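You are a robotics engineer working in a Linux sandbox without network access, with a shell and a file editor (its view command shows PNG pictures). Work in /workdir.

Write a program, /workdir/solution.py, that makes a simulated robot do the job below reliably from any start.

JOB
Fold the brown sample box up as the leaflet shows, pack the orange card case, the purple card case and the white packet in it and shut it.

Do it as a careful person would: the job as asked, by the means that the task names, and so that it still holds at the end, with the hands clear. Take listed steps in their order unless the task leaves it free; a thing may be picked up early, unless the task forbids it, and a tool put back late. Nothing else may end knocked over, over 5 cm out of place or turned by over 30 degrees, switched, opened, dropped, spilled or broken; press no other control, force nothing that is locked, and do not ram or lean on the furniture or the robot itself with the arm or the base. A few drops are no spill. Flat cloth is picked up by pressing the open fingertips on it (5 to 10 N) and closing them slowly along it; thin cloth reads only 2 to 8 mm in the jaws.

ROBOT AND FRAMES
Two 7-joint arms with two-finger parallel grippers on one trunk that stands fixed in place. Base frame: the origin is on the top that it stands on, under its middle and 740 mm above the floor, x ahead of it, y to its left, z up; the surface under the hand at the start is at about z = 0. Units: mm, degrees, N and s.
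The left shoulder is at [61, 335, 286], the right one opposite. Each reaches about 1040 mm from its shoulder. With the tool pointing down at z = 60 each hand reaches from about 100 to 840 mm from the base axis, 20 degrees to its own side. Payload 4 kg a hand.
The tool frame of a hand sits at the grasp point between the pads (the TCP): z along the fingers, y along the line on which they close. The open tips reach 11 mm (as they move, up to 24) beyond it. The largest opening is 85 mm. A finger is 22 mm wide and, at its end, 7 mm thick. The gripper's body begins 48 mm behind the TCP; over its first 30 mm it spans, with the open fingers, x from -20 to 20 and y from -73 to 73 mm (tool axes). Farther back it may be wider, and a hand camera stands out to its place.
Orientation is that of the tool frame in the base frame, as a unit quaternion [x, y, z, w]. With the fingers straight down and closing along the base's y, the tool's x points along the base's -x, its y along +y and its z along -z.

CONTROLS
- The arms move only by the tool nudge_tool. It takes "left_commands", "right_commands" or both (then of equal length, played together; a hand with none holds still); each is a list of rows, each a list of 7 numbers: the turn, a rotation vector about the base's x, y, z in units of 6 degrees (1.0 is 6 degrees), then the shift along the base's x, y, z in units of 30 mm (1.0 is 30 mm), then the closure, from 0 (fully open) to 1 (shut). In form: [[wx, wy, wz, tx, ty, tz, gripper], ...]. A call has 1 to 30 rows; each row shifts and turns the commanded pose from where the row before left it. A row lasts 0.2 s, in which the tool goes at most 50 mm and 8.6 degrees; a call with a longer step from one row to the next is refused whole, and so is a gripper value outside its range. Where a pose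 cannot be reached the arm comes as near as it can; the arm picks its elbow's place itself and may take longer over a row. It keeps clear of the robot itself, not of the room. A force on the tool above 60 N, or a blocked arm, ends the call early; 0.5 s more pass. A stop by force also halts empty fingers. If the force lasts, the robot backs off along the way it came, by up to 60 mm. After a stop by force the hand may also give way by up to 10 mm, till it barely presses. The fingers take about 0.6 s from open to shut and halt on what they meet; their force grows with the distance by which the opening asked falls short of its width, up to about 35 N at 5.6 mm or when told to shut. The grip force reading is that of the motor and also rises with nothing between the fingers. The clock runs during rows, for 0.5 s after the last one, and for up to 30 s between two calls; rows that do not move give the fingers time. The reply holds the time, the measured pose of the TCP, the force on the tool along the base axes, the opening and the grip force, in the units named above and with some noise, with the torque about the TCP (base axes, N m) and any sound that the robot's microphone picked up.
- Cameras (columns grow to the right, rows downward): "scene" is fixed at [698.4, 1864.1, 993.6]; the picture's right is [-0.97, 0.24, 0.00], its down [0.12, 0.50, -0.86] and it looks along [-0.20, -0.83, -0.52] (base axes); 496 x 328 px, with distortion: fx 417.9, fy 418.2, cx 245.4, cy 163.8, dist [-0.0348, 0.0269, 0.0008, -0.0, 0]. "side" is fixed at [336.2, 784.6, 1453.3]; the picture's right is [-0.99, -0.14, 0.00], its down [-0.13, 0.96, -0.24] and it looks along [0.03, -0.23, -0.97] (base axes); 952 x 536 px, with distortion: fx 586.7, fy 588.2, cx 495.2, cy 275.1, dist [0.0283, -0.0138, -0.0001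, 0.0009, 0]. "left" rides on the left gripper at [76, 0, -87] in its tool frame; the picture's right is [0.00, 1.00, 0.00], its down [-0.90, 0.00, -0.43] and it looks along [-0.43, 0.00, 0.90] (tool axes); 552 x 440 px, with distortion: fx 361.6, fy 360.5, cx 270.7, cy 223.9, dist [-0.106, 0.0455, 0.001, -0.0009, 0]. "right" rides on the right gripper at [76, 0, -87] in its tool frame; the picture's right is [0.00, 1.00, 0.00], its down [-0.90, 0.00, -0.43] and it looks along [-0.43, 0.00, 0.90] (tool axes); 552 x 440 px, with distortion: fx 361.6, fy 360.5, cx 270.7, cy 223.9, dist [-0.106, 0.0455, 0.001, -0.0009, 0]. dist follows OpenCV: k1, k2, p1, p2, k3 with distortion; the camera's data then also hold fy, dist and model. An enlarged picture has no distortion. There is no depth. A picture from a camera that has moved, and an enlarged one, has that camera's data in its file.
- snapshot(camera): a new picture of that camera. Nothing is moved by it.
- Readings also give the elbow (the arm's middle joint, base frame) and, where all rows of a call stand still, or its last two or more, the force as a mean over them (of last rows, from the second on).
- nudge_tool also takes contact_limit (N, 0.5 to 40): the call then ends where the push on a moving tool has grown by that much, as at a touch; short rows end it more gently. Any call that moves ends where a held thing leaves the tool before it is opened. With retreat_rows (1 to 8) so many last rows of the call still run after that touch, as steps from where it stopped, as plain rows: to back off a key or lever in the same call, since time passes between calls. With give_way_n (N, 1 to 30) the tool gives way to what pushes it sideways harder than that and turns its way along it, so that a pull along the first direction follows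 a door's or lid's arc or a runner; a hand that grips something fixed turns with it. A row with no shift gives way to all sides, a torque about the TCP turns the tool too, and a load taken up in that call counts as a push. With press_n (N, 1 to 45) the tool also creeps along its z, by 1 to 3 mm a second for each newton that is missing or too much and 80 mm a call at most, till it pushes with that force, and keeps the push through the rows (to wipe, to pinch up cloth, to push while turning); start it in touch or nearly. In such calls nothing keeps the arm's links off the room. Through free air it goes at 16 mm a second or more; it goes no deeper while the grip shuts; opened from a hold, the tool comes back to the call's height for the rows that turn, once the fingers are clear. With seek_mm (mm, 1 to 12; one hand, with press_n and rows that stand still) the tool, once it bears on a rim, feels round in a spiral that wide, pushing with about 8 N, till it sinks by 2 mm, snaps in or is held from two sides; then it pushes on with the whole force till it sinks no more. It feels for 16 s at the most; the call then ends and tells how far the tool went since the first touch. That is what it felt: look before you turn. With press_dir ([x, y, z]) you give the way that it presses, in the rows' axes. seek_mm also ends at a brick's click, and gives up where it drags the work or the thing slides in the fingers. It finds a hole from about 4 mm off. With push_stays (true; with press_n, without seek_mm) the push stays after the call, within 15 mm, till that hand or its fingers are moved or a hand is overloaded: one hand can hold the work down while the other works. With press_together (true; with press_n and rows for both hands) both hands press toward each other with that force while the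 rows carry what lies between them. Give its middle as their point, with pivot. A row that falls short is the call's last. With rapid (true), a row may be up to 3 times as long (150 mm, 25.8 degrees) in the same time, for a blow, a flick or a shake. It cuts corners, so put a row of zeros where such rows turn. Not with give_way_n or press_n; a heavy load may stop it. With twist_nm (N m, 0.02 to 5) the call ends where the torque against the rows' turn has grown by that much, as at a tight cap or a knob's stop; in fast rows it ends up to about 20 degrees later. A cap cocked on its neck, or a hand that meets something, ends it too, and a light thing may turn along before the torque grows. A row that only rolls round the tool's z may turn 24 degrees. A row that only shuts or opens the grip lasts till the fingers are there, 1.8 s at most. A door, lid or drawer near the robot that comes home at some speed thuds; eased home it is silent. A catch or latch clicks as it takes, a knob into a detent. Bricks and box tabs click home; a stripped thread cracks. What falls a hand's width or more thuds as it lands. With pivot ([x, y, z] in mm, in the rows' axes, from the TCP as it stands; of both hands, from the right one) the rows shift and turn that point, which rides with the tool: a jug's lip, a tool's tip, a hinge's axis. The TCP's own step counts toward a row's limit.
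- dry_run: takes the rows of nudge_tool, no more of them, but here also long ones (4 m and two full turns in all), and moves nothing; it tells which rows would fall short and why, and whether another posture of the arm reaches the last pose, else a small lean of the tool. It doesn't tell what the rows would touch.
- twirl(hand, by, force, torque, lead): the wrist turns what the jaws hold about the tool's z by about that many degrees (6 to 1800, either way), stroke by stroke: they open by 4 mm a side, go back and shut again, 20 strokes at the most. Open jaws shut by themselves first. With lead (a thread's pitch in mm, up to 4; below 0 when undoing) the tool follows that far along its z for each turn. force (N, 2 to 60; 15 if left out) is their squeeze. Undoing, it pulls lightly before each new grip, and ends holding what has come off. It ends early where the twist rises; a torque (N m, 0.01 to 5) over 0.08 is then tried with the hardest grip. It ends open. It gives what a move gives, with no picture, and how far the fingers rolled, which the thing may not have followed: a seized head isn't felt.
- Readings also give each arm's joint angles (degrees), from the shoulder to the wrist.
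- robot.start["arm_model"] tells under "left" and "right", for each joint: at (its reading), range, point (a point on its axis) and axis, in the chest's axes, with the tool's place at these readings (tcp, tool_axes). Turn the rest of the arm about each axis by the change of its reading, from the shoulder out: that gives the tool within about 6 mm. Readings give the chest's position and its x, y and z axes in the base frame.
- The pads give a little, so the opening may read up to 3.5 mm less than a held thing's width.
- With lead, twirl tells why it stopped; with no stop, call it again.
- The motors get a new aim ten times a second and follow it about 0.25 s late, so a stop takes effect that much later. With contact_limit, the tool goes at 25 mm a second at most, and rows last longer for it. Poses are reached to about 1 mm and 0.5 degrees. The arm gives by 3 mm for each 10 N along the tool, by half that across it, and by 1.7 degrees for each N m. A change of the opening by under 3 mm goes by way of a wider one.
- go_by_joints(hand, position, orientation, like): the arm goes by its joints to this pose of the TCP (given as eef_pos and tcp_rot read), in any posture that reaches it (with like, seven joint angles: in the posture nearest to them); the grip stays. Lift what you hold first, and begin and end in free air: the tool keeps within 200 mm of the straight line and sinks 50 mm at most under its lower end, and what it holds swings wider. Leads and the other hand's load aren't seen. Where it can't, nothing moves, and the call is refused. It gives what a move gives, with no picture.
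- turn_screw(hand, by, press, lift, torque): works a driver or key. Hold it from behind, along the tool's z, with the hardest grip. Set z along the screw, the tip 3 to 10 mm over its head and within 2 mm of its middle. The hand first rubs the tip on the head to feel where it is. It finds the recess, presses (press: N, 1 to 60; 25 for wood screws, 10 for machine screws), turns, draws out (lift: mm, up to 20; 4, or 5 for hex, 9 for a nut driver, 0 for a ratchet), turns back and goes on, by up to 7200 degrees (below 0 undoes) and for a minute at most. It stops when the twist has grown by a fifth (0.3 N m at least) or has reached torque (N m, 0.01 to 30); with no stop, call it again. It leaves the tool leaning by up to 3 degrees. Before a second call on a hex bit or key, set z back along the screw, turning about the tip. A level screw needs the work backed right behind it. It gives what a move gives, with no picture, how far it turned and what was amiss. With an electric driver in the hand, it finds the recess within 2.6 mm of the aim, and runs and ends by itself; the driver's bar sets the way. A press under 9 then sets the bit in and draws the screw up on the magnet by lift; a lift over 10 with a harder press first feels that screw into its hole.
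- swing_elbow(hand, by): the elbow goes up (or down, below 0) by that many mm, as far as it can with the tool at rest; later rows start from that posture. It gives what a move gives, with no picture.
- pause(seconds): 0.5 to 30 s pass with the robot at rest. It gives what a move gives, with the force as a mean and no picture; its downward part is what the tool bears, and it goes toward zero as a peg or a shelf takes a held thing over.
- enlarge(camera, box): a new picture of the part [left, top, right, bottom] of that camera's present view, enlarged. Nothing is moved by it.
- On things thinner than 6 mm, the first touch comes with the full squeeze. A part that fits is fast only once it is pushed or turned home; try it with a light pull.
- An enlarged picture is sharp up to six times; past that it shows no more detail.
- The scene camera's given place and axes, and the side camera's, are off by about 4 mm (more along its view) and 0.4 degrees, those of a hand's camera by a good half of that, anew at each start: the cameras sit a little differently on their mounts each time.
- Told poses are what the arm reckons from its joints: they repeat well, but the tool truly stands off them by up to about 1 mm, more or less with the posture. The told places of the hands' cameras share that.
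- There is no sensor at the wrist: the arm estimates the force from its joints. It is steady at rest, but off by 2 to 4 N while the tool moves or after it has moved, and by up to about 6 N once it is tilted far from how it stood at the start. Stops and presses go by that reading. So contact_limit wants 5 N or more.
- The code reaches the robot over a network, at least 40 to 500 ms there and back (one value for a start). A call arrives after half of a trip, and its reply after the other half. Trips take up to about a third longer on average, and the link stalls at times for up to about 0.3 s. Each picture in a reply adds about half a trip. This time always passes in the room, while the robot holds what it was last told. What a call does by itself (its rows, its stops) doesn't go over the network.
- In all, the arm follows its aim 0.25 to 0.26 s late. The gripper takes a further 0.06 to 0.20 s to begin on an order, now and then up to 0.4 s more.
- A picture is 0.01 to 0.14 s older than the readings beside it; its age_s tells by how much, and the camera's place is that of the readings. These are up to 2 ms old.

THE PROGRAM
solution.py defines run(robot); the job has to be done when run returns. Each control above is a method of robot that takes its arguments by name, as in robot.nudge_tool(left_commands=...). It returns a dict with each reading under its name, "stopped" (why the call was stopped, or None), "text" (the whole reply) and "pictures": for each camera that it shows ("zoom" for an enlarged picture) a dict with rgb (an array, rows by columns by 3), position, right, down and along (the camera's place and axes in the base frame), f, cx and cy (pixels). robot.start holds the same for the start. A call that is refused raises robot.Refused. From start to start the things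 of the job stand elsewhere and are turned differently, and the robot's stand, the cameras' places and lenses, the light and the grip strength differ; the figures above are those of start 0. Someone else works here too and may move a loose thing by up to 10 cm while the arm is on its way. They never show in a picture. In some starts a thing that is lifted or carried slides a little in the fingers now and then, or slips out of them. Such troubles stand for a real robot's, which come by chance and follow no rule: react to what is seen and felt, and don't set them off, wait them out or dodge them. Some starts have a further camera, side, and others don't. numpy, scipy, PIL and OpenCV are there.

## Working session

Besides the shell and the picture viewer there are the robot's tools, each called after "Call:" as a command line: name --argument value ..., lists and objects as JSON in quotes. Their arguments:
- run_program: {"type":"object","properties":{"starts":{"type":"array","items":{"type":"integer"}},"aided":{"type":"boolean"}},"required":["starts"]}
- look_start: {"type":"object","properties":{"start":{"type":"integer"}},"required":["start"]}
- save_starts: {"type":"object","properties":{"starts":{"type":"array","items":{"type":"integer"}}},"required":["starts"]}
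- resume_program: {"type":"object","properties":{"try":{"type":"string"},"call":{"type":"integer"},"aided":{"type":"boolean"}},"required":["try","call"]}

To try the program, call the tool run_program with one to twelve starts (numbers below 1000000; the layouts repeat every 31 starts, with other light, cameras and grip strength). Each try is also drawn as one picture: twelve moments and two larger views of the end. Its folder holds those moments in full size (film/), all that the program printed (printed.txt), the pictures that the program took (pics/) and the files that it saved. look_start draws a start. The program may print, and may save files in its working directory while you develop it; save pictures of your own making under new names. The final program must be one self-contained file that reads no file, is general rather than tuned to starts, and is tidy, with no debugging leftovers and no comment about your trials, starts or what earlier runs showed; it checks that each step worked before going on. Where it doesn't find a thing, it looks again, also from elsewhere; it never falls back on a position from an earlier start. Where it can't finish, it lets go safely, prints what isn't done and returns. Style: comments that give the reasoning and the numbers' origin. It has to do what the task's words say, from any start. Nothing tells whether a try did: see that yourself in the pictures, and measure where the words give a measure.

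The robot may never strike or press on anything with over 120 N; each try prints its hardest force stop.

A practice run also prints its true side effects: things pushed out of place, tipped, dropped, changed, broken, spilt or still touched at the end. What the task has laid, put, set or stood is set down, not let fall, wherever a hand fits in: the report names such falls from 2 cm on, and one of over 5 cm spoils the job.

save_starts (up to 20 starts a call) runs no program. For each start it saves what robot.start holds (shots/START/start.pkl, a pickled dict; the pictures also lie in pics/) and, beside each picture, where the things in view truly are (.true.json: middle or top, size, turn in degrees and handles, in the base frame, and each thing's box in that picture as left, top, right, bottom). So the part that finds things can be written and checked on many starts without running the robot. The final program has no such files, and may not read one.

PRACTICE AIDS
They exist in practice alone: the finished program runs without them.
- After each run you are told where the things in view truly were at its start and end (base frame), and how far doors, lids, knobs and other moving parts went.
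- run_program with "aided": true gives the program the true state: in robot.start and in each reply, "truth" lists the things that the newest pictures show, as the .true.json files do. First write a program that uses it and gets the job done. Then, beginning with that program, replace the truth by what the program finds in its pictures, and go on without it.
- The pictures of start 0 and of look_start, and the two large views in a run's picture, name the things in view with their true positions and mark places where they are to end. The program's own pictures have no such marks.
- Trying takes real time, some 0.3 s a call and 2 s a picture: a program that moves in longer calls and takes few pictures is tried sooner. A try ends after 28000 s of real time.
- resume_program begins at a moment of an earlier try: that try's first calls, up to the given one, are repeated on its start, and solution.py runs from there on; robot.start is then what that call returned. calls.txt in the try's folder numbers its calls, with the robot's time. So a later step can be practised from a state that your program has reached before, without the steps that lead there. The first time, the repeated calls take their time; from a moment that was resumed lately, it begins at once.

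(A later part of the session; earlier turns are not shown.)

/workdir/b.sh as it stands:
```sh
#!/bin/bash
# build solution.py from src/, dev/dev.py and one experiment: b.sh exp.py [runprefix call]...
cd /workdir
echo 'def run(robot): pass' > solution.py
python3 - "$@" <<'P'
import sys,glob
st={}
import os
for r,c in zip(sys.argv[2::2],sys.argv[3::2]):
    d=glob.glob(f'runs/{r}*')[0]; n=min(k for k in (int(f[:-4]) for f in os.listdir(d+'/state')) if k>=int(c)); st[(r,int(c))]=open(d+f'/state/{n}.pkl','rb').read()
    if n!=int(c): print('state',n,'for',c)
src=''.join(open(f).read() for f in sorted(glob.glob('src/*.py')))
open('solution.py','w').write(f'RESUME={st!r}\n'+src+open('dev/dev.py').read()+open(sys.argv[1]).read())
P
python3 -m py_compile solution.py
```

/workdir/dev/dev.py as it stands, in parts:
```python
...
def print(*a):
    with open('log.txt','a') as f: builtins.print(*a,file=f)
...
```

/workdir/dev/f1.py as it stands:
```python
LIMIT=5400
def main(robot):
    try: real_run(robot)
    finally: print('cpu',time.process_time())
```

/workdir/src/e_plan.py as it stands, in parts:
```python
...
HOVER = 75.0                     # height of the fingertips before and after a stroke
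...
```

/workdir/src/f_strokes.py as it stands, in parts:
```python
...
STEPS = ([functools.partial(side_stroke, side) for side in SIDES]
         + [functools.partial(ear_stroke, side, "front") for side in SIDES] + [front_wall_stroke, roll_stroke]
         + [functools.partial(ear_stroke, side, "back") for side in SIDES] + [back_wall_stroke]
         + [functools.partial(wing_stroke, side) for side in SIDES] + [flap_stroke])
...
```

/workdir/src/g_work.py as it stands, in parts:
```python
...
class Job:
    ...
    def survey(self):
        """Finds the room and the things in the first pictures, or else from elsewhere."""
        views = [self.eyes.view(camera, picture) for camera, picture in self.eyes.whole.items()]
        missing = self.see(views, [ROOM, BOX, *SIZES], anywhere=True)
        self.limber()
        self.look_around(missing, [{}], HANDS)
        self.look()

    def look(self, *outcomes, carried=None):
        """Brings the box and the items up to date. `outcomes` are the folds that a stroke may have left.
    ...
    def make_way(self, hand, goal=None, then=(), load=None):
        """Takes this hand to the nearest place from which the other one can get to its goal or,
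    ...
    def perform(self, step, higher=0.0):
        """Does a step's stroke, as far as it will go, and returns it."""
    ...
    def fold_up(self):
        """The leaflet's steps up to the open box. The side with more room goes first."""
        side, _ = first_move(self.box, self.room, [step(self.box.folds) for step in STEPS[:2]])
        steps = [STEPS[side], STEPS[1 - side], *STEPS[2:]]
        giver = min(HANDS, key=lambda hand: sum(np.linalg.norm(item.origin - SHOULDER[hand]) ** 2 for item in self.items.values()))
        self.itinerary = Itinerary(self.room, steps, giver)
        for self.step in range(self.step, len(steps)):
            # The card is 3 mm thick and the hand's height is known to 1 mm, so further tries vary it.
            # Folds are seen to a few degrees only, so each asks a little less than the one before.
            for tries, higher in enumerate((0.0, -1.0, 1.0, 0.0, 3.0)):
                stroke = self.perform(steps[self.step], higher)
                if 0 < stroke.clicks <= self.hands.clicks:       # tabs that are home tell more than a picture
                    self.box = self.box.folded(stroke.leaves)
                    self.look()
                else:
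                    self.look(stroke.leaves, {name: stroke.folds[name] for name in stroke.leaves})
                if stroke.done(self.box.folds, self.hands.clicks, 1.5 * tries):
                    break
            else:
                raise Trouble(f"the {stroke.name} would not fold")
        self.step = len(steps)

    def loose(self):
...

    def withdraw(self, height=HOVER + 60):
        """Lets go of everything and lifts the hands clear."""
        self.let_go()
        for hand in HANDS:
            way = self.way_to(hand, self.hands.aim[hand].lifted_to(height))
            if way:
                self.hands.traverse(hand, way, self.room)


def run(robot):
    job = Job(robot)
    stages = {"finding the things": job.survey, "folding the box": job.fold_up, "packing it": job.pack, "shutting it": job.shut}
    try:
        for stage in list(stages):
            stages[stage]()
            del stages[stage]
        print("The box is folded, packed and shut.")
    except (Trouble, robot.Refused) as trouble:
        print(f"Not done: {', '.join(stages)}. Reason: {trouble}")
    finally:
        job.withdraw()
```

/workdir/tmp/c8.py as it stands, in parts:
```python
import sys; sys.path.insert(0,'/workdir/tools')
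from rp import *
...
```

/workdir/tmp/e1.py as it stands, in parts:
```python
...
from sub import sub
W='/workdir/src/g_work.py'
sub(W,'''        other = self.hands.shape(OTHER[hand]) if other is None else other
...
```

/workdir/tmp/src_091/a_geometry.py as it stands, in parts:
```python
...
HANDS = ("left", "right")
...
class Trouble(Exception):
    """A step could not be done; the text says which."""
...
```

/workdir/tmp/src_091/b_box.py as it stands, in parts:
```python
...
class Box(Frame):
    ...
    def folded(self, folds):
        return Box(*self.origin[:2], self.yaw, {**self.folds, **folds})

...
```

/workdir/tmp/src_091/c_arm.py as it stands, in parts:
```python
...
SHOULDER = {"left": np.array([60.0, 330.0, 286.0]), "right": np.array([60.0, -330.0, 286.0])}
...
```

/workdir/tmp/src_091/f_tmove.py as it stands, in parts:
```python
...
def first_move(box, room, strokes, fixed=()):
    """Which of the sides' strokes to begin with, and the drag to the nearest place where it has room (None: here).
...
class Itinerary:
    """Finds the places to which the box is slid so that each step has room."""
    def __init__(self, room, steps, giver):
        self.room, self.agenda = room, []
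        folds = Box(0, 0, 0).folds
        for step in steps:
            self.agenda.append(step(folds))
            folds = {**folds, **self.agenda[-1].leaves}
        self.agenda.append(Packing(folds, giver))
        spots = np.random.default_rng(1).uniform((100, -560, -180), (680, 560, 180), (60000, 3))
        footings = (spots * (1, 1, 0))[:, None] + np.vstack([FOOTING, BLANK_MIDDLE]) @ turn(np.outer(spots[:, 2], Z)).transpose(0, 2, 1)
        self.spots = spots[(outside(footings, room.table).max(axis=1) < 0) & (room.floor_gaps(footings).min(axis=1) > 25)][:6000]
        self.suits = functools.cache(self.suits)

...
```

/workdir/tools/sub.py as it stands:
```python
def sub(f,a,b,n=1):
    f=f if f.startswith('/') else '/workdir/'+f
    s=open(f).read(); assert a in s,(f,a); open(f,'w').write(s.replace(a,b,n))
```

```bash
cd /workdir; cat > tmp/e2.py <<'E'
import sys; sys.path.insert(0,'/workdir/tools')
from sub import sub
W='/workdir/src/g_work.py'
sub(W,'''        side, _ = first_move(self.box, self.room, [step(self.box.folds) for step in STEPS[:2]])
        steps = [STEPS[side], STEPS[1 - side], *STEPS[2:]]
        giver = min(HANDS, key=lambda hand: sum(np.linalg.norm(item.origin - SHOULDER[hand]) ** 2 for item in self.items.values()))
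        self.itinerary = Itinerary(self.room, steps, giver)
        for self.step in range(self.step, len(steps)):
''','''        if not self.step:
            side, _ = first_move(self.box, self.room, [step(self.box.folds) for step in STEPS[:2]])
            giver = min(HANDS, key=lambda hand: sum(np.linalg.norm(item.origin - SHOULDER[hand]) ** 2 for item in self.items.values()))
            self.itinerary = Itinerary(self.room, [STEPS[side], STEPS[1 - side], *STEPS[2:]], giver)
        for step in self.itinerary.steps[self.step:]:
''')
sub(W,'''                stroke = self.perform(steps[self.step], higher)
                if 0 < stroke.clicks <= self.hands.clicks:       # tabs that are home tell more than a picture
                    self.box = self.box.folded(stroke.leaves)
                    self.look()
                else:
                    self.look(stroke.leaves, {name: stroke.folds[name] for name in stroke.leaves})
''','''                stroke = self.perform(step, higher)
                unchanged = {name: stroke.folds[name] for name in stroke.leaves}
                if not stroke.clicks:
                    self.look(stroke.leaves, unchanged)
                elif self.hands.clicks < stroke.clicks:
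                    self.look(unchanged, stroke.leaves)
                else:                    # tabs that are home tell more than a picture
                    self.box = self.box.folded(stroke.leaves)
                    self.look()
''')
sub(W,'''                raise Trouble(f"the {stroke.name} would not fold")
        self.step = len(steps)
''','''                raise Trouble(f"the {stroke.name} would not fold")
            self.step += 1
''')
sub('/workdir/src/f_tmove.py','''        self.room, self.agenda = room, []
''','''        self.room, self.steps, self.agenda = room, steps, []
''')
sub(W,'''    def withdraw(self, height=HOVER + 60):''','''    def persevere(self, stage):
        """Where a stage gets stuck, it has a second go after the arms have parted and all is seen anew."""
        try:
            stage()
        except Trouble as trouble:
            print(f"Starting afresh, since {trouble}.")
            self.withdraw()
            for hand in HANDS * 2:
                self.make_way(hand)
            self.look()
            stage()

    def withdraw(self, height=HOVER + 60):''')
sub(W,'''    stages = {"finding the things": job.survey, "folding the box": job.fold_up, "packing it": job.pack, "shutting it": job.shut}
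    try:
        for stage in list(stages):
            stages[stage]()
            del stages[stage]
''','''    stages = {"folding the box": job.fold_up, "packing it": job.pack, "shutting it": job.shut}
    try:
        job.survey()
        for name, stage in list(stages.items()):
            job.persevere(stage)
            del stages[name]
''')
E
python3 tmp/e2.py; cat src/a_geometry.py; sed -n 110,170p src/c_arm.py; grep -n "Trouble(" src/*.py | cut -c1-170
```

```text
import collections
import copy
import functools
import itertools
import math

import cv2
import numpy as np
from scipy.linalg import block_diag
from scipy.spatial.distance import cdist
from scipy.spatial.transform import Rotation

X, Y, Z = np.eye(3)
HANDS = ("left", "right")
OTHER = {"left": "right", "right": "left"}


class Trouble(Exception):
    """A step could not be done; the text says which."""


# ---------------------------------------------------------------- geometry

def unit(v):
    v = np.asarray(v, float)
    return v / np.maximum(np.sqrt(dot(v, v)), 1e-9)[..., None]


def dot(a, b):
    return np.einsum("...i,...i->...", a, b)


def cos(degrees):
    return np.cos(np.radians(degrees))


def sin(degrees):
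    return np.sin(np.radians(degrees))


def wrap(degrees):
    return (degrees + 180) % 360 - 180


def bearing(v):
    v = np.asarray(v, float)
    return np.degrees(np.arctan2(v[..., 1], v[..., 0]))


def level(degrees):
    """The level unit vector with this bearing."""
    degrees = np.asarray(degrees, float)
    return np.stack([cos(degrees), sin(degrees), np.zeros_like(degrees)], axis=-1)


def turn(vector):
    """The rotation matrix of a rotation vector in degrees."""
    return Rotation.from_rotvec(np.radians(vector)).as_matrix()


def turn_vector(matrix):
    return np.degrees(Rotation.from_matrix(matrix).as_rotvec())


def downward(camera, lean=(0.0, 0.0, 0.0)):
    """Tool axes with the fingers down, the camera on the side with that bearing and
    the wrist leaning over by the level vector `lean` (degrees)."""
    x = level(camera)
    z = np.broadcast_to(-Z, x.shape)
    return turn(np.cross(Z, lean)) @ np.stack([x, np.cross(z, x), z], axis=-1)


def corners_of(xs, ys, zs):
    return np.array(list(itertools.product(xs, ys, zs)), float)


def grid(xs, ys):
    """Points on the table's plane, x along the columns."""
    x, y = np.meshgrid(xs, ys)
    return np.stack([x, y, np.zeros_like(x)], axis=-1).astype(float)


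def outside(points, solid):
    """How far points lie outside a convex solid, which is rows of outward normal and offset."""
    return functools.reduce(np.maximum, (points[..., :3] @ face[:3] - face[3] for face in solid))


class Frame:
    """The place and turn of a thing that lies level."""

    def __init__(self, x, y, yaw, z=0.0):
        self.origin = np.array([x, y, z], float)
        self.yaw = yaw
        self.axes = np.array([[cos(yaw), -sin(yaw), 0], [sin(yaw), cos(yaw), 0], Z])

    def point(self, local):
        return self.origin + np.asarray(local, float) @ self.axes.T

    def local(self, point):
        return (np.asarray(point, float) - self.origin) @ self.axes

    def motions(self, points, _):
        """How points of the thing move with its x, y and yaw."""
        return np.stack(np.broadcast_arrays(X, Y, np.radians(np.cross(Z, points - self.origin))), axis=1)


def moved(before, after, lever=150.0):
    """How far a thing has moved, at a point that far from its middle."""
    return np.linalg.norm(after.origin - before.origin) + lever * math.radians(abs(wrap(after.yaw - before.yaw)))

            postures.append((points, axes))
        return postures


def yielding(posture, pose):
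    """How far beyond a contact the tool has to be sent to give it the pose's push."""
    levers = np.cross(posture[1], pose.tip - posture[0])
    along = pose.axes[:, 2]
    lead = (levers @ pose.push / JOINT_STIFFNESS) @ levers + GIVE_ACROSS * pose.push + (GIVE_ALONG - GIVE_ACROSS) * along * (along @ pose.push)
    return lead * MOST_LEAD / max(np.linalg.norm(lead), MOST_LEAD)


def strength(hand, tips, pushes):
    """A score like a clearance: 12 where the arm just gives these pushes within its lead, and 0
    where a tenth is missing. The give grows with the square of the distance from the shoulder."""
    force = np.maximum(np.linalg.norm(pushes, axis=-1), 1.0)
    furthest = 1000 * np.sqrt((MOST_LEAD / force - GIVE_ALONG) / 1.55)
    return 12 + (furthest - np.linalg.norm((tips - SHOULDER[hand])[:, :2], axis=1)) / 4


def gaps(balls, others):
    """For each of n sets of balls, the least gap to one set of other balls."""
    a, b = balls.astype(np.float32), others.reshape(-1, 4).astype(np.float32)
    square = dot(a[..., :3], a[..., :3])[..., None] + dot(b[:, :3], b[:, :3]) - 2 * a[..., :3] @ b[:, :3].T
    return (np.min(np.sqrt(np.maximum(square, 0)) - b[:, 3], axis=-1) - a[..., 3]).min(axis=-1)


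def as_balls(points, radius=0.0):
    return np.column_stack([points, np.full(len(points), radius)])


class Room:
    """The table's outline, the convex solids that must not be touched, and the corners of those that block the view."""

    def __init__(self, table=None, solids=(), screens=()):
        self.table, self.solids, self.screens = table, list(solids), list(screens)

    def gaps(self, balls):
        """For each of n arms, the least gap to the room, the mast and the columns."""
        least = np.min([gaps(balls, MAST_BALLS), gaps(balls[:, :ELBOW], BASE_BALLS),
                        np.min(balls[:, FINGERS:, 2] - balls[:, FINGERS:, 3], axis=1) + 20], axis=0)
        for solid in self.solids:
            least = np.minimum(least, np.min(outside(balls, solid) - balls[..., 3], axis=1))
        return least

    def floor_gaps(self, points, beneath=False):
        """How far points on the table are from what stands on it. With `beneath`, low ones may lie under the feet."""
        feet = [np.hypot(points[..., 0] - x, points[..., 1] - y) - radius + 1000 * (beneath & (points[..., 2] < CARD)) for x, y, radius in FEET]
        return np.min(feet + [outside(points[..., :3] * (1, 1, 0), solid) for solid in self.solids], axis=0)

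src/a_geometry.py:18:class Trouble(Exception):
src/f_tmove.py:155:    raise Trouble("no room to begin with a side")
src/g_work.py:99:            raise Trouble("not found: " + ", ".join(missing))
src/g_work.py:134:        raise Trouble(f"no clear way for the {hand} hand")
src/g_work.py:199:                raise Trouble(f"no room to fold the {stroke.name}")
src/g_work.py:206:                    raise Trouble(f"the {blocking[0].name} could not be set aside")
src/g_work.py:223:        raise Trouble(f"the box would not stay put for the {stroke.name}")
src/g_work.py:268:                raise Trouble(f"the {stroke.name} would not fold")
src/g_work.py:365:        raise Trouble(f"the {item.name} could not be packed")
src/g_work.py:380:        raise Trouble("the lid would not stay shut")
src/i_room.py:94:        raise Trouble("the table is not in view")
```

```bash
cd /workdir; cat src/h_view.py; sed -n 60,100p src/i_room.py; cat src/j_fit.py; cat dev/h2.py
```

```text
# ---------------------------------------------------------------- pictures

BOX = Box.name
USUAL_TABLE = np.array([-0.4, 0.02, 4.4])


def log_colours(rgb):
    """Warmth, green and light. Logarithms turn the lighting and a camera's colour cast into offsets."""
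    red, green, blue = np.moveaxis(np.log(rgb + 3), -1, 0)
    return np.stack([red - blue, green - (red + blue) / 2, (red + green + blue) / 3])


def table_colour(picture):
    """The blue table's colour in a picture, which gives the camera's offsets."""
    colours = log_colours(cv2.GaussianBlur(np.asarray(picture["rgb"], np.float32)[..., :3], (0, 0), 0.7))
    table = (colours[0] < -0.15) & (np.abs(colours[1] - 0.02) < 0.08) & (colours[2] > 3.4)
    return np.median(colours[:, table], axis=1) if table.mean() > 0.01 else USUAL_TABLE


class View:
    """A picture with its camera, the colours in it, and the part that is hidden."""

    def __init__(self, camera, picture, table):
        self.camera = camera
        self.told = np.array(picture["position"], float), np.array([picture["right"], picture["down"], picture["along"]], float)
        self.position, self.axes = self.told
        self.focus = np.array([picture["f"], picture.get("fy") or picture["f"]], float)
        self.centre = np.array([picture["cx"], picture["cy"]], float)
        self.lens = np.array(picture.get("dist") if picture.get("dist") is not None else np.zeros(5), float)
        self.rgb = np.asarray(picture["rgb"])[..., :3]
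        self.size = np.array(self.rgb.shape[1::-1])
        self.hidden = np.zeros(self.rgb.shape[:2], np.uint8)

        # Relative to the table, warmth is 0.48 on white, 0.75 on the floor and 1.0 on the card, more
        # in its own shade. Orange is warmer still or else less green; purple lacks green.
        smooth = cv2.GaussianBlur(self.rgb.astype(np.float32), (0, 0), 0.7)
        warmth, green, self.light = log_colours(smooth) - table[:, None, None].astype(np.float32)
        warm, lit = warmth + 0.15 * self.light > 0.85, self.light > -2.0
        orange = warm & ((warmth > np.clip(1.35 - 0.8 * self.light, 1.35, 2.1)) | (green < 0.2 * warmth - 0.23))
        pale = (np.abs(warmth - 0.48) < 0.17) & (np.abs(green) < 0.08) & (self.light > -0.6)
        self.blue = (np.abs(warmth) < 0.2) & (np.abs(green) < 0.09) & (self.light > -1.0)
        self.white = pale & (self.light > 0.35)
        self.shows = {BOX: warm & lit & ~orange, "orange card case": orange & lit, "white packet": pale,
                      "purple card case": (green < np.minimum(-0.15, 0.25 * self.light - 0.15)) & (warmth < 0.5) & lit}
        # Red less blue mixes linearly where an edge is blurred, so that it puts the card's edge right.
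        self.tint = (smooth[..., 0] * math.exp(-table[0] - 0.45) - smooth[..., 2]) / math.exp(table[2])

    def correct(self, error):
        """Puts the camera where it is thought to be: shifted (mm) and turned (degrees) along its own axes."""
        position, axes = self.told
        self.position, self.axes = position + error[:3] @ axes, turn(error[3:]).T @ axes

    def hide(self, points):
        """Marks what lies behind the hull of these points."""
        if np.max((points - self.position) @ self.axes[2]) > 0:
            cv2.fillConvexPoly(self.hidden, cv2.convexHull(np.round(self.pixels(points) * 8).astype(np.int32)), 1, shift=3)

    def without(self, hulls):
        """This view with more hidden."""
        view = copy.copy(self)
        view.hidden = self.hidden.copy()
        for points in hulls:
            view.hide(points)
        return view

    def hide_balls(self, balls):
        around = np.arange(0, 360, 20)
        for *middle, radius in balls:
            toward = middle - self.position
            distance = np.linalg.norm(toward)
            if distance > radius + 15 and toward @ self.axes[2] > 0:
                side = unit(np.cross(toward, self.axes[1]))
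                ring = np.outer(cos(around), side) + np.outer(sin(around), np.cross(toward / distance, side))
                self.hide(middle + ring * radius * distance / math.sqrt(distance ** 2 - radius ** 2))

    def hide_fingers(self, pose):
        """The camera's own gripper: pads, links and knuckles, as measured in its pictures."""
        half, reach = pose.gap / 2, tip_reach(pose.gap)
        for s in (-1, 1):
            pad = corners_of((-12.5, 12.5), (s * (half - 1.5), s * (half + 14)), (reach + 2, reach - 40))
            knuckle = corners_of((-15, 15), (s * (half - 2), s * (half + 28)), (reach - 42,))
            palm = corners_of((-19, 19), (0, s * 68), (-72,))
            for part in (pad, np.vstack([knuckle, palm])):
                self.hide(pose.tcp + part @ pose.axes.T)

    def pixels(self, points):
        seen = (np.asarray(points, float) - self.position) @ self.axes.T
        x, y = np.moveaxis(np.clip(seen[..., :2] / np.maximum(seen[..., 2:], 1.0), -20, 20), -1, 0)
        k1, k2, p1, p2, k3 = self.lens
        square = np.minimum(x * x + y * y, 1.5)     # the lens model holds inside the picture only
        scale = 1 + square * (k1 + square * (k2 + square * k3))
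        bent = np.stack([x * scale + 2 * p1 * x * y + p2 * (square + 2 * x * x),
                         y * scale + 2 * p2 * x * y + p1 * (square + 2 * y * y)], axis=-1)
        return bent * self.focus + self.centre

    def sample(self, image, pixels, outside=0.0):
        """An image's values at these pixels."""
        flat = np.asarray(pixels, np.float32).reshape(-1, 2)
        padded = np.resize(flat, (len(flat) // 1000 + 1, 1000, 2))      # remap wants a modest 2-d array
        values = cv2.remap(np.asarray(image, np.float32), padded, None, cv2.INTER_LINEAR,
                           borderMode=cv2.BORDER_CONSTANT, borderValue=outside)
        return values.ravel()[:len(flat)].reshape(np.shape(pixels)[:-1])

    def evidence(self, name):
        """A picture that is 1 on this thing's colour and on print within it, 0 on what is hidden or white like the arms, else -1."""
        width = 2 * round(6 * self.focus[0] * max(-self.axes[2, 2], 0.3) / self.position[2]) + 1       # 12 mm on the table
        own = cv2.morphologyEx(self.shows[name].astype(np.uint8), cv2.MORPH_CLOSE, np.ones((width, width), np.uint8))
        return np.where(own, 1, self.white - 1) * (1 - self.hidden)

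    def fit(places):
        frames = turn(np.outer(places[:, 2], Z))
        points = (places * (1, 1, 0))[:, None] + np.vstack([inside, around]) @ frames.transpose(0, 2, 1)
        total = 0
        for view, paper in zip(views, papers):
            values = view.sample(paper, view.pixels(points))
            squarely = dot(unit(view.position - points[:, 0]), frames @ unit((0, -LEAFLET_HEIGHT, LEAFLET_RUN)))
            in_front = np.clip(squarely / 0.4, 0, 1)
            total = total + in_front * (2 * values[:, :len(inside)].mean(1) - values[:, len(inside):].mean(1)) / 3
        return total / len(views)

    # It stands toward the back of the table and is read from the front, whichever edge that is.
    spots = grid(*[np.arange(-1300, 1300, 20)] * 2).reshape(-1, 3)
    depths = table[:, 3] - spots @ table[:, :3].T
    places = np.vstack([spots[(depths.min(1) > 0) & (depths[:, edge] < 400)] + (0, 0, bearing(table[edge]) - 90 + askew)
                        for edge in (0, 1) for askew in range(-48, 49, 8)])
    best = places[fit(places).argmax()]
    for step in (12, 6, 3):
        places = best + np.stack(np.meshgrid(*[np.arange(-2, 3)] * 3), axis=-1).reshape(-1, 3) * (step, step, step / 4)
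        best = places[fit(places).argmax()]
    return Frame(*best), fit(best[None])[0]


def leaflet_solid(frame):
    slope = unit((0, -LEAFLET_HEIGHT, LEAFLET_RUN))
    faces = [(X, LEAFLET_HALF_WIDTH), (-X, LEAFLET_HALF_WIDTH), (Y, LEAFLET_DEPTH), (Z, LEAFLET_HEIGHT), (slope, 0), (-Y, 0)]
    return np.array([[*(frame.axes @ normal), offset + frame.axes @ normal @ frame.origin] for normal, offset in faces])


def find_room(views):
    """The table with the wall behind it and the leaflet on it, and whether all of that is sure."""
    table = find_table(views)
    if table is None:
        raise Trouble("the table is not in view")
    frame, quality = find_leaflet(views, table)
    wall = max(table[:2], key=lambda edge: edge[:3] @ frame.axes[:, 1])
    wedge = [(-12, 0), (LEAFLET_RUN, LEAFLET_HEIGHT + 15), (LEAFLET_DEPTH, 0)]
    corners = frame.point([(s * (LEAFLET_HALF_WIDTH + 15), y, z) for s in (-1, 1) for y, z in wedge])
    return Room(table, [-wall[None] + (0, 0, 0, 10), leaflet_solid(frame)], [corners]), quality > 0.25


# ---------------------------------------------------------------- matching a thing's edges to the pictures

class Slabs:
    """The build of a thing as flat slabs of one thickness, with points all along their rims."""

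    def __init__(self, outlines, thickness, spacing):
        self.thickness = thickness
        rim, self.sides = [], np.tile((0.0, 0.0, 1.0), (len(outlines), 8, 1))
        for slab, outline in enumerate(outlines):
            corners = np.array(outline, np.float32)
            corners = corners if cv2.contourArea(corners, oriented=True) > 0 else corners[::-1]
            for a, b in zip(corners, np.roll(corners, -1, axis=0)):
                count = round(np.linalg.norm(b - a) / spacing)
                rim += [(slab, *(a + (b - a) * (i + 0.5) / count), *unit((b[1] - a[1], a[0] - b[0]))) for i in range(count)]
            hull = cv2.convexHull(corners)[:, 0]
            normals = unit((np.roll(hull, -1, axis=0) - hull)[:, ::-1] * (1, -1))
            self.sides[slab, :len(hull)] = np.column_stack([normals, dot(normals, hull)])
        rim = np.array(rim)
        self.slab, self.flat, self.outward = rim[:, 0].astype(int), rim[:, 1:3], rim[:, 3:]
        # A rim is a cut unless a neighbour goes on from it across a crease.
        self.cut = ~self.covers((self.flat + 1.5 * self.outward)[None]).any(axis=0)

    def covers(self, flat):
        """Whether each slab covers these points of its plane."""
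        return np.all(flat @ self.sides[..., :2].transpose(0, 2, 1) <= self.sides[:, None, :, 2], axis=-1)


FLUTE = 6.4                      # mm from flute to flute on a cut
BUILDS = {BOX: Slabs([panel[3] for panel in PANELS.values()], CARD, 8.0)}
BUILDS.update({name: Slabs([both_halves([(x / 2, -y / 2), (x / 2, y / 2)])], z, 6.0) for name, (x, y, z) in SIZES.items()})


class Edges:
    """The points of a thing's rim that a view should show: outlines against the room, and, against other
    card, cuts that face upward and show their flutes. `levers` tell how far each point moves across
    its edge with each of the thing's numbers, and `camera_levers` with each of the camera's errors."""

    def __init__(self, thing, view, slabs=None):
        build, eye = BUILDS[thing.name], view.position
        axes, origins = thing.placings
        faces = axes[build.slab, :, 2]
        points = origins[build.slab] + dot(axes[build.slab, :, :2], build.flat[:, None]) + build.thickness / 2 * faces
        seen = view.sample(view.hidden, view.pixels(points), 1.0) == 0
        keep = np.flatnonzero(seen if slabs is None else seen & slabs[build.slab])
        slab, points, faces = build.slab[keep], points[keep], faces[keep]
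        outward = dot(axes[slab, :, :2], build.outward[keep, None])
        distance = np.linalg.norm(points - eye, axis=1)
        rays, along = (points - eye) / distance[:, None], np.cross(faces, outward)
        across = np.cross(along, rays)
        squarely = np.linalg.norm(across, axis=1)
        across = unit(across) * np.sign(dot(across, outward))[:, None]
        half = build.thickness / 2 * np.abs(dot(across, faces))         # of the rim's width as it is seen
        grain = distance / view.focus[0]                                # mm per pixel

        def behind(offset):
            """For each slab, how far behind the points it is met a little to their side; inf where it is not."""
            start = np.einsum("mji,mj->mi", axes, eye - origins)[:, None]
            way = unit(points + offset[:, None] * across - eye) @ axes
            far = (build.thickness / 2 - start[..., 2]) / np.where(np.abs(way[..., 2]) < 1e-6, 1e-6, way[..., 2])
            return np.where(build.covers(start[..., :2] + far[..., None] * way[..., :2]) & (far > 0), far - distance, np.inf)

        inside = np.where(np.arange(len(axes))[:, None] == slab, np.inf, behind(-half - 2.5)).min(axis=0)
        beyond = np.minimum(behind(half + 1.5), behind(half + 5)).min(axis=0)
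        cut = build.cut[keep] & (dot(outward, rays) < 0) & (thing.name == BOX)
        fluted = cut & (outward[:, 2] > 0.5) & (half > 0.6) & (grain < FLUTE / 3.5) & np.isfinite(beyond)
        keep = (squarely > 0.35) & (beyond > 4) & (inside > -4) & (np.isinf(beyond) | fluted)

        # A cut is half as brown as a face, so its edge is found near its middle; the shares are measured.
        # An item's side that lies in deep shade has lost its colour, which then ends at the top's rim.
        own, light = (view.sample(image, view.pixels(points)) for image in (view.shows[thing.name], view.light))
        shaded = (thing.name != BOX) & (dot(outward, rays) < 0) & (own < 0.5) & (light < -0.3)
        self.points = (points + (half * np.select([fluted, cut, shaded], [-0.45, 0.25 * (outward[:, 2] > 0.5), -1], 1))[:, None] * across)[keep]
        self.view, self.name, self.slab, self.fluted = view, thing.name, slab[keep], fluted[keep]
        self.across, self.along, self.grain = across[keep], along[keep], grain[keep]
        # Where the rims of several slabs coincide, they share the one edge that is there.
        together = cdist(*[unit(self.points - eye)] * 2) * distance[keep, None] < 4.5
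        self.weight = squarely[keep] / np.count_nonzero(together @ np.eye(len(axes))[self.slab], axis=1)
        self.levers = dot(thing.motions(self.points, self.slab), self.across[:, None])
        turning = np.radians(np.cross(self.points - eye, self.across))
        self.camera_levers = -np.hstack([self.across @ view.axes.T, turning @ view.axes.T])

    def used_up(self):
        """The view with these edges hidden."""
        view = self.view.without([])
        ends = view.pixels(self.points[:, None] + 4 * np.stack([self.along, -self.along], axis=1))
        cv2.polylines(view.hidden, list(np.round(ends * 8).astype(np.int32)), False, 1, shift=3)
        return view

    def measure(self, reach):
        """For each point, how far out the picture has its edge (nan if not within `reach`), and whether that can be told."""
        view, reach = self.view, np.minimum(reach + self.grain, 30)
        offsets = np.maximum(reach / 14, np.maximum(0.6 * self.grain, 0.5))[:, None] * np.arange(-19, 20)

        def pixels(which, taps):
            return view.pixels((self.points[:, None] + offsets[..., None] * self.across[:, None])[which, :, None]
                               + taps[:, None] * self.along[which, None, None])

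        def mean(profiles, first, last):
            """At each place of the profiles, the mean from so many steps before it to so many after it."""
            return np.mean([profiles[:, 5 + step:offsets.shape[1] - 5 + step] for step in range(first, last + 1)], axis=0)

        lines = pixels(slice(None), np.array([-2.2, 0, 2.2]))
        own, tint, blocked = (view.sample(image, lines, rest).mean(axis=2) for image, rest in ((view.shows[self.name], 0), (view.tint, 0), (view.hidden, 1)))
        tint, blocked = tint if self.name == BOX else own, mean(blocked, -4, 4) > 0
        scores = (mean(tint, -2, -1) - mean(tint, 1, 2)) * (mean(own, -5, -2) > 0.4) * (mean(own, 3, 5) < 0.4)
        if self.fluted.any():
            phases = np.arange(-3.5, 4) / 4
            ripple = np.abs(view.sample(view.light, pixels(self.fluted, FLUTE * phases)) @ np.exp(2j * np.pi * phases)) / 4
            scores[self.fluted] = (mean(ripple, -1, 1) - np.minimum(mean(ripple, -5, -5), mean(ripple, 5, 5))) * (mean(own, -5, 5) > 0.4)[self.fluted]
        offsets, scores = offsets[:, 5:-5], np.maximum(scores, 0) * ~blocked
        best = np.argmax(scores * np.exp(-(offsets / reach[:, None]) ** 2), axis=1)[:, None]
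        peak = np.take_along_axis(scores, best, axis=1)
        around = np.maximum(scores - 0.5 * peak, 0) * (np.abs(np.arange(scores.shape[1]) - best) <= 3)
        found = (around * offsets).sum(axis=1) / np.maximum(around.sum(axis=1), 1e-9)
        return np.where((peak[:, 0] > 0.07) & (np.abs(found) < reach), found, np.nan), ~blocked[:, scores.shape[1] // 2]


class Support:
    """For each slab of a thing, how many points of its rim the views could show (`asked`) and how many they bear
    out (`matched`). `slack` is how far off each of the thing's numbers may be."""

    def __init__(self, thing, views, slabs=None, slack=0.0):
        self.matched, self.asked = np.zeros((2, len(thing.placings[0])))
        for view in views:
            edges = Edges(thing, view, slabs)
            if len(edges.slab):
                reach = 2.0 + (np.abs(edges.levers) * slack).sum(axis=1)
                found, told = edges.measure(reach)
                np.add.at(self.matched, edges.slab, edges.weight * told * np.nan_to_num(1 - 0.5 * (found / (reach + edges.grain)) ** 2))
                np.add.at(self.asked, edges.slab, edges.weight * told)
        # Of the right edges about 9 in 10 are found, and of wrong ones 1 in 5.
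        self.merit = self.matched.sum() - 0.5 * self.asked.sum()
        self.share = self.matched.sum() / max(self.asked.sum(), 1e-9)


def search(thing, views, room, yaws, cell):
    """The three likeliest places of a thing by its colour, near where it was or else all over the room's table.
    The views are laid over each other on level planes at the thing's heights, and the thing is tried on these."""
    if thing.name == BOX:
        tests = [(thing.local(thing.cloud()), 1)]
    else:
        # An item's top has the colour, and what lies round it has not.
        top, ring = grid(np.linspace(-0.42, 0.42, 4), np.linspace(-0.44, 0.44, 6)).reshape(-1, 3) + Z, level(np.arange(0, 360, 20))
        tests = [(top * thing.size, 1), (ring / np.abs(ring).max(axis=1)[:, None] * (thing.size / 2 + 20) + thing.size * Z / 2, -1)]
    middle, reach = (np.zeros(2), 1000) if room else (thing.origin, 150)
    rim = math.ceil(max(np.linalg.norm(points, axis=1).max() for points, _ in tests) / cell)
    count = 2 * math.ceil(reach / cell) + 1
    ticks = (np.arange(count + 2 * rim) - count // 2 - rim) * cell
    plane = grid(middle[0] + ticks, middle[1] + ticks)
    places, evidence = plane[rim:-rim, rim:-rim], [view.evidence(thing.name) for view in views]

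    @functools.cache
    def layer(number):
        return sum(view.sample(image, view.pixels(plane + (8 * number + 2) * Z)) for view, image in zip(views, evidence))

    def score(points, yaw):
        cells = np.round((Frame(0, 0, yaw, -2).point(points)) / (cell, cell, 8)).astype(int) + (rim, rim, 0)
        return sum(layer(z)[y:y + count, x:x + count] for x, y, z in cells.tolist()) / len(points)

    scores = np.array([np.min([sign * score(points, yaw) for points, sign in tests], axis=0) for yaw in yaws])
    best, found = scores.max(axis=0) - (10 * (np.minimum(-outside(places, room.table), room.floor_gaps(places)) < 20) if room else 0), []
    for _ in range(3):
        row, column = np.unravel_index(best.argmax(), best.shape)
        found.append(thing.at(*places[row, column, :2], yaws[scores[:, row, column].argmax()]))
        best[np.linalg.norm(places - places[row, column], axis=-1) < 45] = -np.inf
    return found


class Cameras:
    """What is known of how the cameras sit off their told places: six errors each, and their covariance."""

    def __init__(self, names, errors=None, doubt=None):
        self.names = list(names)
        self.errors = np.zeros(6 * len(self.names)) if errors is None else errors
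        # The task's figures: 4 mm (more along the view) and 0.4 degrees, and a good half of that on the hands.
        self.usual = np.concatenate([np.array([4, 4, 7, 0.4, 0.4, 0.4]) * (0.5 if name in HANDS else 1) for name in self.names])
        self.doubt = np.diag(self.usual ** 2) if doubt is None else doubt

    def part(self, name):
        return 6 * self.names.index(name) + np.arange(6)

    def correct(self, views):
        for view in views:
            view.correct(self.errors[self.part(view.camera)])

    def spread_out(self):
        """Between two looks the errors are let drift a little, since told poses are not quite true either."""
        return Cameras(self.names, self.errors, self.doubt + np.diag((0.04 * self.usual) ** 2))

    def fit(self, thing, spread, views):
        """Fits a thing, whose numbers are known to within `spread`, and the cameras to the edges in the
        views, in rounds of ever shorter reach. Returns the thing, its new spread and the cameras."""
        count = len(spread)
        prior = block_diag(np.diag(spread ** 2), self.doubt)
        firmness, step, known = np.linalg.inv(prior), np.zeros(len(prior)), 0 * prior
        for narrowing in (1, 0.3, 0.06, 0.01):
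            guess, rows = thing.stepped(step[:count]), []
            Cameras(self.names, self.errors + step[count:]).correct(views)
            for view in views:
                edges = Edges(guess, view)
                levers = np.zeros((len(edges.points), len(prior)))
                levers[:, :count], levers[:, count + self.part(view.camera)] = edges.levers, edges.camera_levers
                reach = 2 + 2.5 * np.sqrt(dot(levers @ (narrowing * prior + known), levers))
                rows.append(np.column_stack([edges.measure(reach)[0], reach, 0.5 + 0.4 * edges.grain, edges.weight, levers]))
            rows = np.vstack(rows)
            rows = rows[np.isfinite(rows[:, 0])]
            (found, reach, noise, weight), levers = rows[:, :4].T, rows[:, 4:]
            wanted = found + levers @ step
            for tolerance in (0.5, 0.25, 0.12, 0, 0):
                # Neighbours along an edge share their errors, so five of them count as one.
                trust = weight / (5 * noise ** 2) / (1 + ((wanted - levers @ step) / (2 * noise + tolerance * reach)) ** 2) ** 2
                known = np.linalg.inv(firmness + (levers.T * trust) @ levers)
                step = known @ (levers.T @ (trust * wanted))
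        cameras = Cameras(self.names, self.errors + step[count:], known[count:, count:])
        cameras.correct(views)
        return thing.stepped(step[:count]), np.sqrt(np.diag(known)[:count]), cameras
LIMIT=1500
def main(robot):
    j=begin(robot); H=j.hands; j.items={}
    real=tucking_legs; n=[0]
    _perform=Job.perform
    def perform(j,stroke,higher=0.):
        n[0]+=1
        if n[0]>1: return _perform(j,stroke,higher)
        plan=j.prepare(stroke); L=[[p.placed(j.box) for p in leg] for leg in plan.legs]; a,b=plan.worker,OTHER[plan.worker]
        print(H.follow(a,L[0])); show(j,'raised','side'); j.held=None
        H.follow(b,L[1]); H.follow(a,L[2]); H.go(b,L[7][-1].shifted(80*Z+j.box.axes@(0,5,0)),20); H.go(b,L[7][-1],8); H.follow(a,L[4]); H.follow(a,L[8]); H.follow(b,L[9]); show(j,'spoilt','side')
    Job.perform=perform
    talk(Job,'reopen',lambda j:'reopen',lambda j,r:show(j,'reopened','side') or '')
    j.shut(); j.withdraw(); show(j,'end','side')
TRIES=2
_follow=Hands.follow
def follow(H,hand,poses,**k):
    r=_follow(H,hand,poses,**k)
    if NCALL[0]>440 and JOB[0]: show(JOB[0],f'{hand} {len(poses)}')
    return r
Hands.follow=follow
```

```bash
cd /workdir; ./b.sh dev/f1.py; python3 -m pyflakes solution.py 2>/dev/null | head
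```

```text
(no output)
```

Call:
run_program --starts '[66,76,100,103,104,106,110,111,113,114,116,117]' --aided true

```text
start 66: the program ran to its end; ended at 614 s after 449 calls; force stops 0; side effects: none; picture: runs/092_start66/film.png
truly, at the start (base frame, mm): brown sample box middle [247.0, 5.0, 2.0], turned 116.0 degrees; orange card case middle [389.0, -265.0, 9.0], turned 143.0 degrees; brown sample box inside top [246.0, 4.0, 3.0], turned 116.0 degrees; purple card case middle [433.0, -403.0, 9.0], turned -20.0 degrees; white packet middle [264.0, -452.0, 10.0], turned -124.0 degrees; brown sample box left front ear middle [398.0, -81.0, 2.0], turned to -0.0 degrees (shut 90.0, open 0.0); brown sample box inner wall middle [378.0, 69.0, 2.0], turned to -0.0 degrees (shut 90.0, open 0.0); brown sample box wall top middle [355.0, 58.0, 2.0], turned to -0.0 degrees (shut 90.0, open 0.0); brown sample box left side middle [311.0, -124.0, 2.0], turned to 0.0 degrees (shut 90.0, open 0.0); brown sample box front wall middle [332.0, 47.0, 2.0], turned to -0.0 degrees (shut 90.0, open 0.0); brown sample box left back ear middle [227.0, -166.0, 2.0], turned to 0.0 degrees (shut 90.0, open 0.0)
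truly, at the end (base frame, mm): brown sample box middle [354.0, -151.0, 2.0], turned 77.0 degrees; orange card case middle [337.0, -212.0, 12.0], turned 77.0 degrees; brown sample box inside top [352.0, -150.0, 3.0], turned 77.0 degrees; purple card case middle [365.0, -89.0, 12.0], turned -103.0 degrees; white packet middle [349.0, -149.0, 13.0], turned -103.0 degrees; brown sample box wall top middle [420.0, -166.0, 47.0], turned to 87.0 degrees (shut 90.0, open 0.0); brown sample box lid flap middle [413.0, -164.0, 28.0], turned to 84.8 degrees (shut 90.0, open 0.0); brown sample box inner wall middle [417.0, -165.0, 25.0], turned to 93.5 degrees (shut 90.0, open 0.0); brown sample box front wall middle [424.0, -167.0, 24.0], turned to 89.4 degrees (shut 90.0, open 0.0); brown sample box lid middle [347.0, -149.0, 46.0], turned to 93.1 degrees (shut 90.0, open 0.0); brown sample box back wall middle [283.0, -134.0, 24.0], turned to 87.2 degrees (shut 90.0, open 0.0); brown sample box left front ear middle [399.0, -257.0, 24.0], turned to 89.6 degrees (shut 90.0, open 0.0); brown sample box right back ear middle [309.0, -42.0, 24.0], turned to 89.4 degrees (shut 90.0, open 0.0); brown sample box left back ear middle [265.0, -229.0, 24.0], turned to 89.3 degrees (shut 90.0, open 0.0); brown sample box right lid wing middle [376.0, -35.0, 29.0], turned to 87.7 degrees (shut 90.0, open 0.0); brown sample box left lid wing middle [323.0, -264.0, 29.0], turned to 87.7 degrees (shut 90.0, open 0.0)
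truly, parts that move: brown sample box left front ear turns from 90 (shut) to 0 (open) degrees: -0 at the start, -32.9 to 133.7 on the way, 89.6 at the end; brown sample box inner wall turns from 90 (shut) to 0 (open) degrees: -0 at the start, -0 to 107.6 on the way, 93.5 at the end; brown sample box wall top turns from 90 (shut) to 0 (open) degrees: -0 at the start, -0 to 87 on the way, 87 at the end; brown sample box left side turns from 90 (shut) to 0 (open) degrees: 0 at the start, 0 to 147.2 on the way, 89.3 at the end; brown sample box front wall turns from 90 (shut) to 0 (open) degrees: -0 at the start, -0 to 90.6 on the way, 89.4 at the end; brown sample box left back ear turns from 90 (shut) to 0 (open) degrees: 0 at the start, -33.4 to 147 on the way, 89.3 at the end; brown sample box right side turns from 90 (shut) to 0 (open) degrees: 0 at the start, 0 to 147.7 on the way, 90.1 at the end; brown sample box back wall turns from 90 (shut) to 0 (open) degrees: -0 at the start, -0.8 to 90.5 on the way, 87.2 at the end

start 76: the program ran to its end; ended at 797 s after 527 calls; force stops 0; side effects: none; picture: runs/092_start76/film.png
truly, at the start (base frame, mm): brown sample box middle [295.0, -396.0, 2.0], turned -49.0 degrees; orange card case middle [70.0, -191.0, 9.0], turned 7.0 degrees; brown sample box inside top [296.0, -394.0, 3.0], turned -49.0 degrees; purple card case middle [130.0, 12.0, 9.0], turned -136.0 degrees; white packet middle [213.0, -93.0, 10.0], turned -116.0 degrees; brown sample box right back ear middle [460.0, -442.0, 2.0], turned to 0.0 degrees (shut 90.0, open 0.0); brown sample box right side middle [390.0, -504.0, 2.0], turned to 0.0 degrees (shut 90.0, open 0.0); leaflet middle [660.0, -163.0, 133.0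], turned -45.0 degrees; brown sample box right lid wing middle [523.0, -373.0, 2.0], turned to 0.0 degrees (shut 90.0, open 0.0); brown sample box back wall middle [365.0, -333.0, 2.0], turned to -0.0 degrees (shut 90.0, open 0.0); brown sample box right front ear middle [317.0, -568.0, 2.0], turned to -0.0 degrees (shut 90.0, open 0.0); brown sample box lid middle [432.0, -275.0, 2.0], turned to -0.0 degrees (shut 90.0, open 0.0); brown sample box front wall middle [224.0, -458.0, 2.0], turned to -0.0 degrees (shut 90.0, open 0.0); brown sample box wall top middle [204.0, -475.0, 2.0], turned to -0.0 degrees (shut 90.0, open 0.0); brown sample box lid flap middle [496.0, -219.0, 2.0], turned to 0.0 degrees (shut 90.0, open 0.0); brown sample box inner wall middle [185.0, -492.0, 2.0], turned to -0.0 degrees (shut 90.0, open 0.0)
truly, at the end (base frame, mm): brown sample box middle [392.0, -257.0, 2.0], turned 173.0 degrees; orange card case middle [455.0, -265.0, 12.0], turned -7.0 degrees; brown sample box inside top [392.0, -258.0, 3.0], turned 173.0 degrees; purple card case middle [329.0, -252.0, 12.0], turned -6.0 degrees; white packet middle [392.0, -262.0, 13.0], turned 174.0 degrees; brown sample box wall top middle [400.0, -189.0, 47.0], turned to 86.1 degrees (shut 90.0, open 0.0); brown sample box lid flap middle [399.0, -196.0, 29.0], turned to 85.3 degrees (shut 90.0, open 0.0); brown sample box inner wall middle [399.0, -192.0, 25.0], turned to 94.4 degrees (shut 90.0, open 0.0); brown sample box lid middle [391.0, -264.0, 47.0], turned to 92.7 degrees (shut 90.0, open 0.0); brown sample box front wall middle [400.0, -185.0, 24.0], turned to 89.4 degrees (shut 90.0, open 0.0); brown sample box back wall middle [383.0, -329.0, 24.0], turned to 87.1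 degrees (shut 90.0, open 0.0); brown sample box right front ear middle [307.0, -178.0, 24.0], turned to 89.6 degrees (shut 90.0, open 0.0); brown sample box left front ear middle [492.0, -199.0, 24.0], turned to 89.6 degrees (shut 90.0, open 0.0); brown sample box right back ear middle [288.0, -314.0, 24.0], turned to 89.3 degrees (shut 90.0, open 0.0); brown sample box left back ear middle [479.0, -336.0, 24.0], turned to 89.3 degrees (shut 90.0, open 0.0); brown sample box right lid wing middle [274.0, -247.0, 30.0], turned to 87.9 degrees (shut 90.0, open 0.0)
truly, parts that move: brown sample box right back ear turns from 90 (shut) to 0 (open) degrees: 0 at the start, -34.9 to 138.7 on the way, 89.3 at the end; brown sample box right side turns from 90 (shut) to 0 (open) degrees: 0 at the start, 0 to 146.8 on the way, 89 at the end; brown sample box right lid wing turns from 90 (shut) to 0 (open) degrees: 0 at the start, 0 to 88 on the way, 87.9 at the end; brown sample box back wall turns from 90 (shut) to 0 (open) degrees: -0 at the start, -0.6 to 90.6 on the way, 87.1 at the end; brown sample box right front ear turns from 90 (shut) to 0 (open) degrees: -0 at the start, -34.8 to 142.4 on the way, 89.6 at the end; brown sample box lid turns from 90 (shut) to 0 (open) degrees: -0 at the start, -0.4 to 92.7 on the way, 92.7 at the end; brown sample box front wall turns from 90 (shut) to 0 (open) degrees: -0 at the start, -0 to 90.6 on the way, 89.4 at the end; brown sample box wall top turns from 90 (shut) to 0 (open) degrees: -0 at the start, -0 to 87.1 on the way, 86.1 at the end

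start 100: the program ran to its end; ended at 734 s after 556 calls; force stops 0; side effects: none; picture: runs/092_start100/film.png
truly, at the start (base frame, mm): brown sample box middle [259.0, -411.0, 2.0], turned -54.0 degrees; orange card case middle [107.0, -51.0, 9.0], turned -44.0 degrees; brown sample box inside top [261.0, -410.0, 3.0], turned -54.0 degrees; purple card case middle [166.0, -138.0, 9.0], turned -13.0 degrees; white packet middle [299.0, 54.0, 10.0], turned -118.0 degrees; brown sample box right side middle [344.0, -528.0, 2.0], turned to 0.0 degrees (shut 90.0, open 0.0); brown sample box right back ear middle [420.0, -472.0, 2.0], turned to 0.0 degrees (shut 90.0, open 0.0); brown sample box right front ear middle [266.0, -584.0, 2.0], turned to -0.0 degrees (shut 90.0, open 0.0); brown sample box right lid wing middle [489.0, -410.0, 2.0], turned to 0.0 degrees (shut 90.0, open 0.0); brown sample box back wall middle [336.0, -356.0, 2.0], turned to -0.0 degrees (shut 90.0, open 0.0); brown sample box left lid wing middle [331.0, -193.0, 2.0], turned to 0.0 degrees (shut 90.0, open 0.0); brown sample box front wall middle [183.0, -466.0, 2.0], turned to -0.0 degrees (shut 90.0, open 0.0); brown sample box lid middle [408.0, -303.0, 2.0], turned to -0.0 degrees (shut 90.0, open 0.0); brown sample box wall top middle [162.0, -481.0, 2.0], turned to -0.0 degrees (shut 90.0, open 0.0); brown sample box inner wall middle [141.0, -496.0, 2.0], turned to -0.0 degrees (shut 90.0, open 0.0); brown sample box left back ear middle [250.0, -239.0, 2.0], turned to 0.0 degrees (shut 90.0, open 0.0)
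truly, at the end (base frame, mm): brown sample box middle [357.0, -171.0, 2.0], turned 76.0 degrees; orange card case middle [339.0, -230.0, 12.0], turned -104.0 degrees; brown sample box inside top [355.0, -171.0, 3.0], turned 76.0 degrees; purple card case middle [369.0, -109.0, 12.0], turned 75.0 degrees; white packet middle [351.0, -169.0, 13.0], turned -104.0 degrees; brown sample box wall top middle [423.0, -188.0, 47.0], turned to 85.9 degrees (shut 90.0, open 0.0); brown sample box lid flap middle [416.0, -186.0, 28.0], turned to 85.2 degrees (shut 90.0, open 0.0); brown sample box inner wall middle [420.0, -187.0, 25.0], turned to 94.6 degrees (shut 90.0, open 0.0); brown sample box front wall middle [427.0, -189.0, 24.0], turned to 89.4 degrees (shut 90.0, open 0.0); brown sample box lid middle [350.0, -169.0, 47.0], turned to 92.8 degrees (shut 90.0, open 0.0); brown sample box back wall middle [287.0, -153.0, 24.0], turned to 87.1 degrees (shut 90.0, open 0.0); brown sample box left front ear middle [400.0, -278.0, 24.0], turned to 89.6 degrees (shut 90.0, open 0.0); brown sample box left back ear middle [267.0, -248.0, 24.0], turned to 89.4 degrees (shut 90.0, open 0.0); brown sample box right back ear middle [314.0, -61.0, 24.0], turned to 89.3 degrees (shut 90.0, open 0.0); brown sample box left lid wing middle [324.0, -284.0, 30.0], turned to 88.2 degrees (shut 90.0, open 0.0); brown sample box right lid wing middle [382.0, -56.0, 30.0], turned to 87.7 degrees (shut 90.0, open 0.0)
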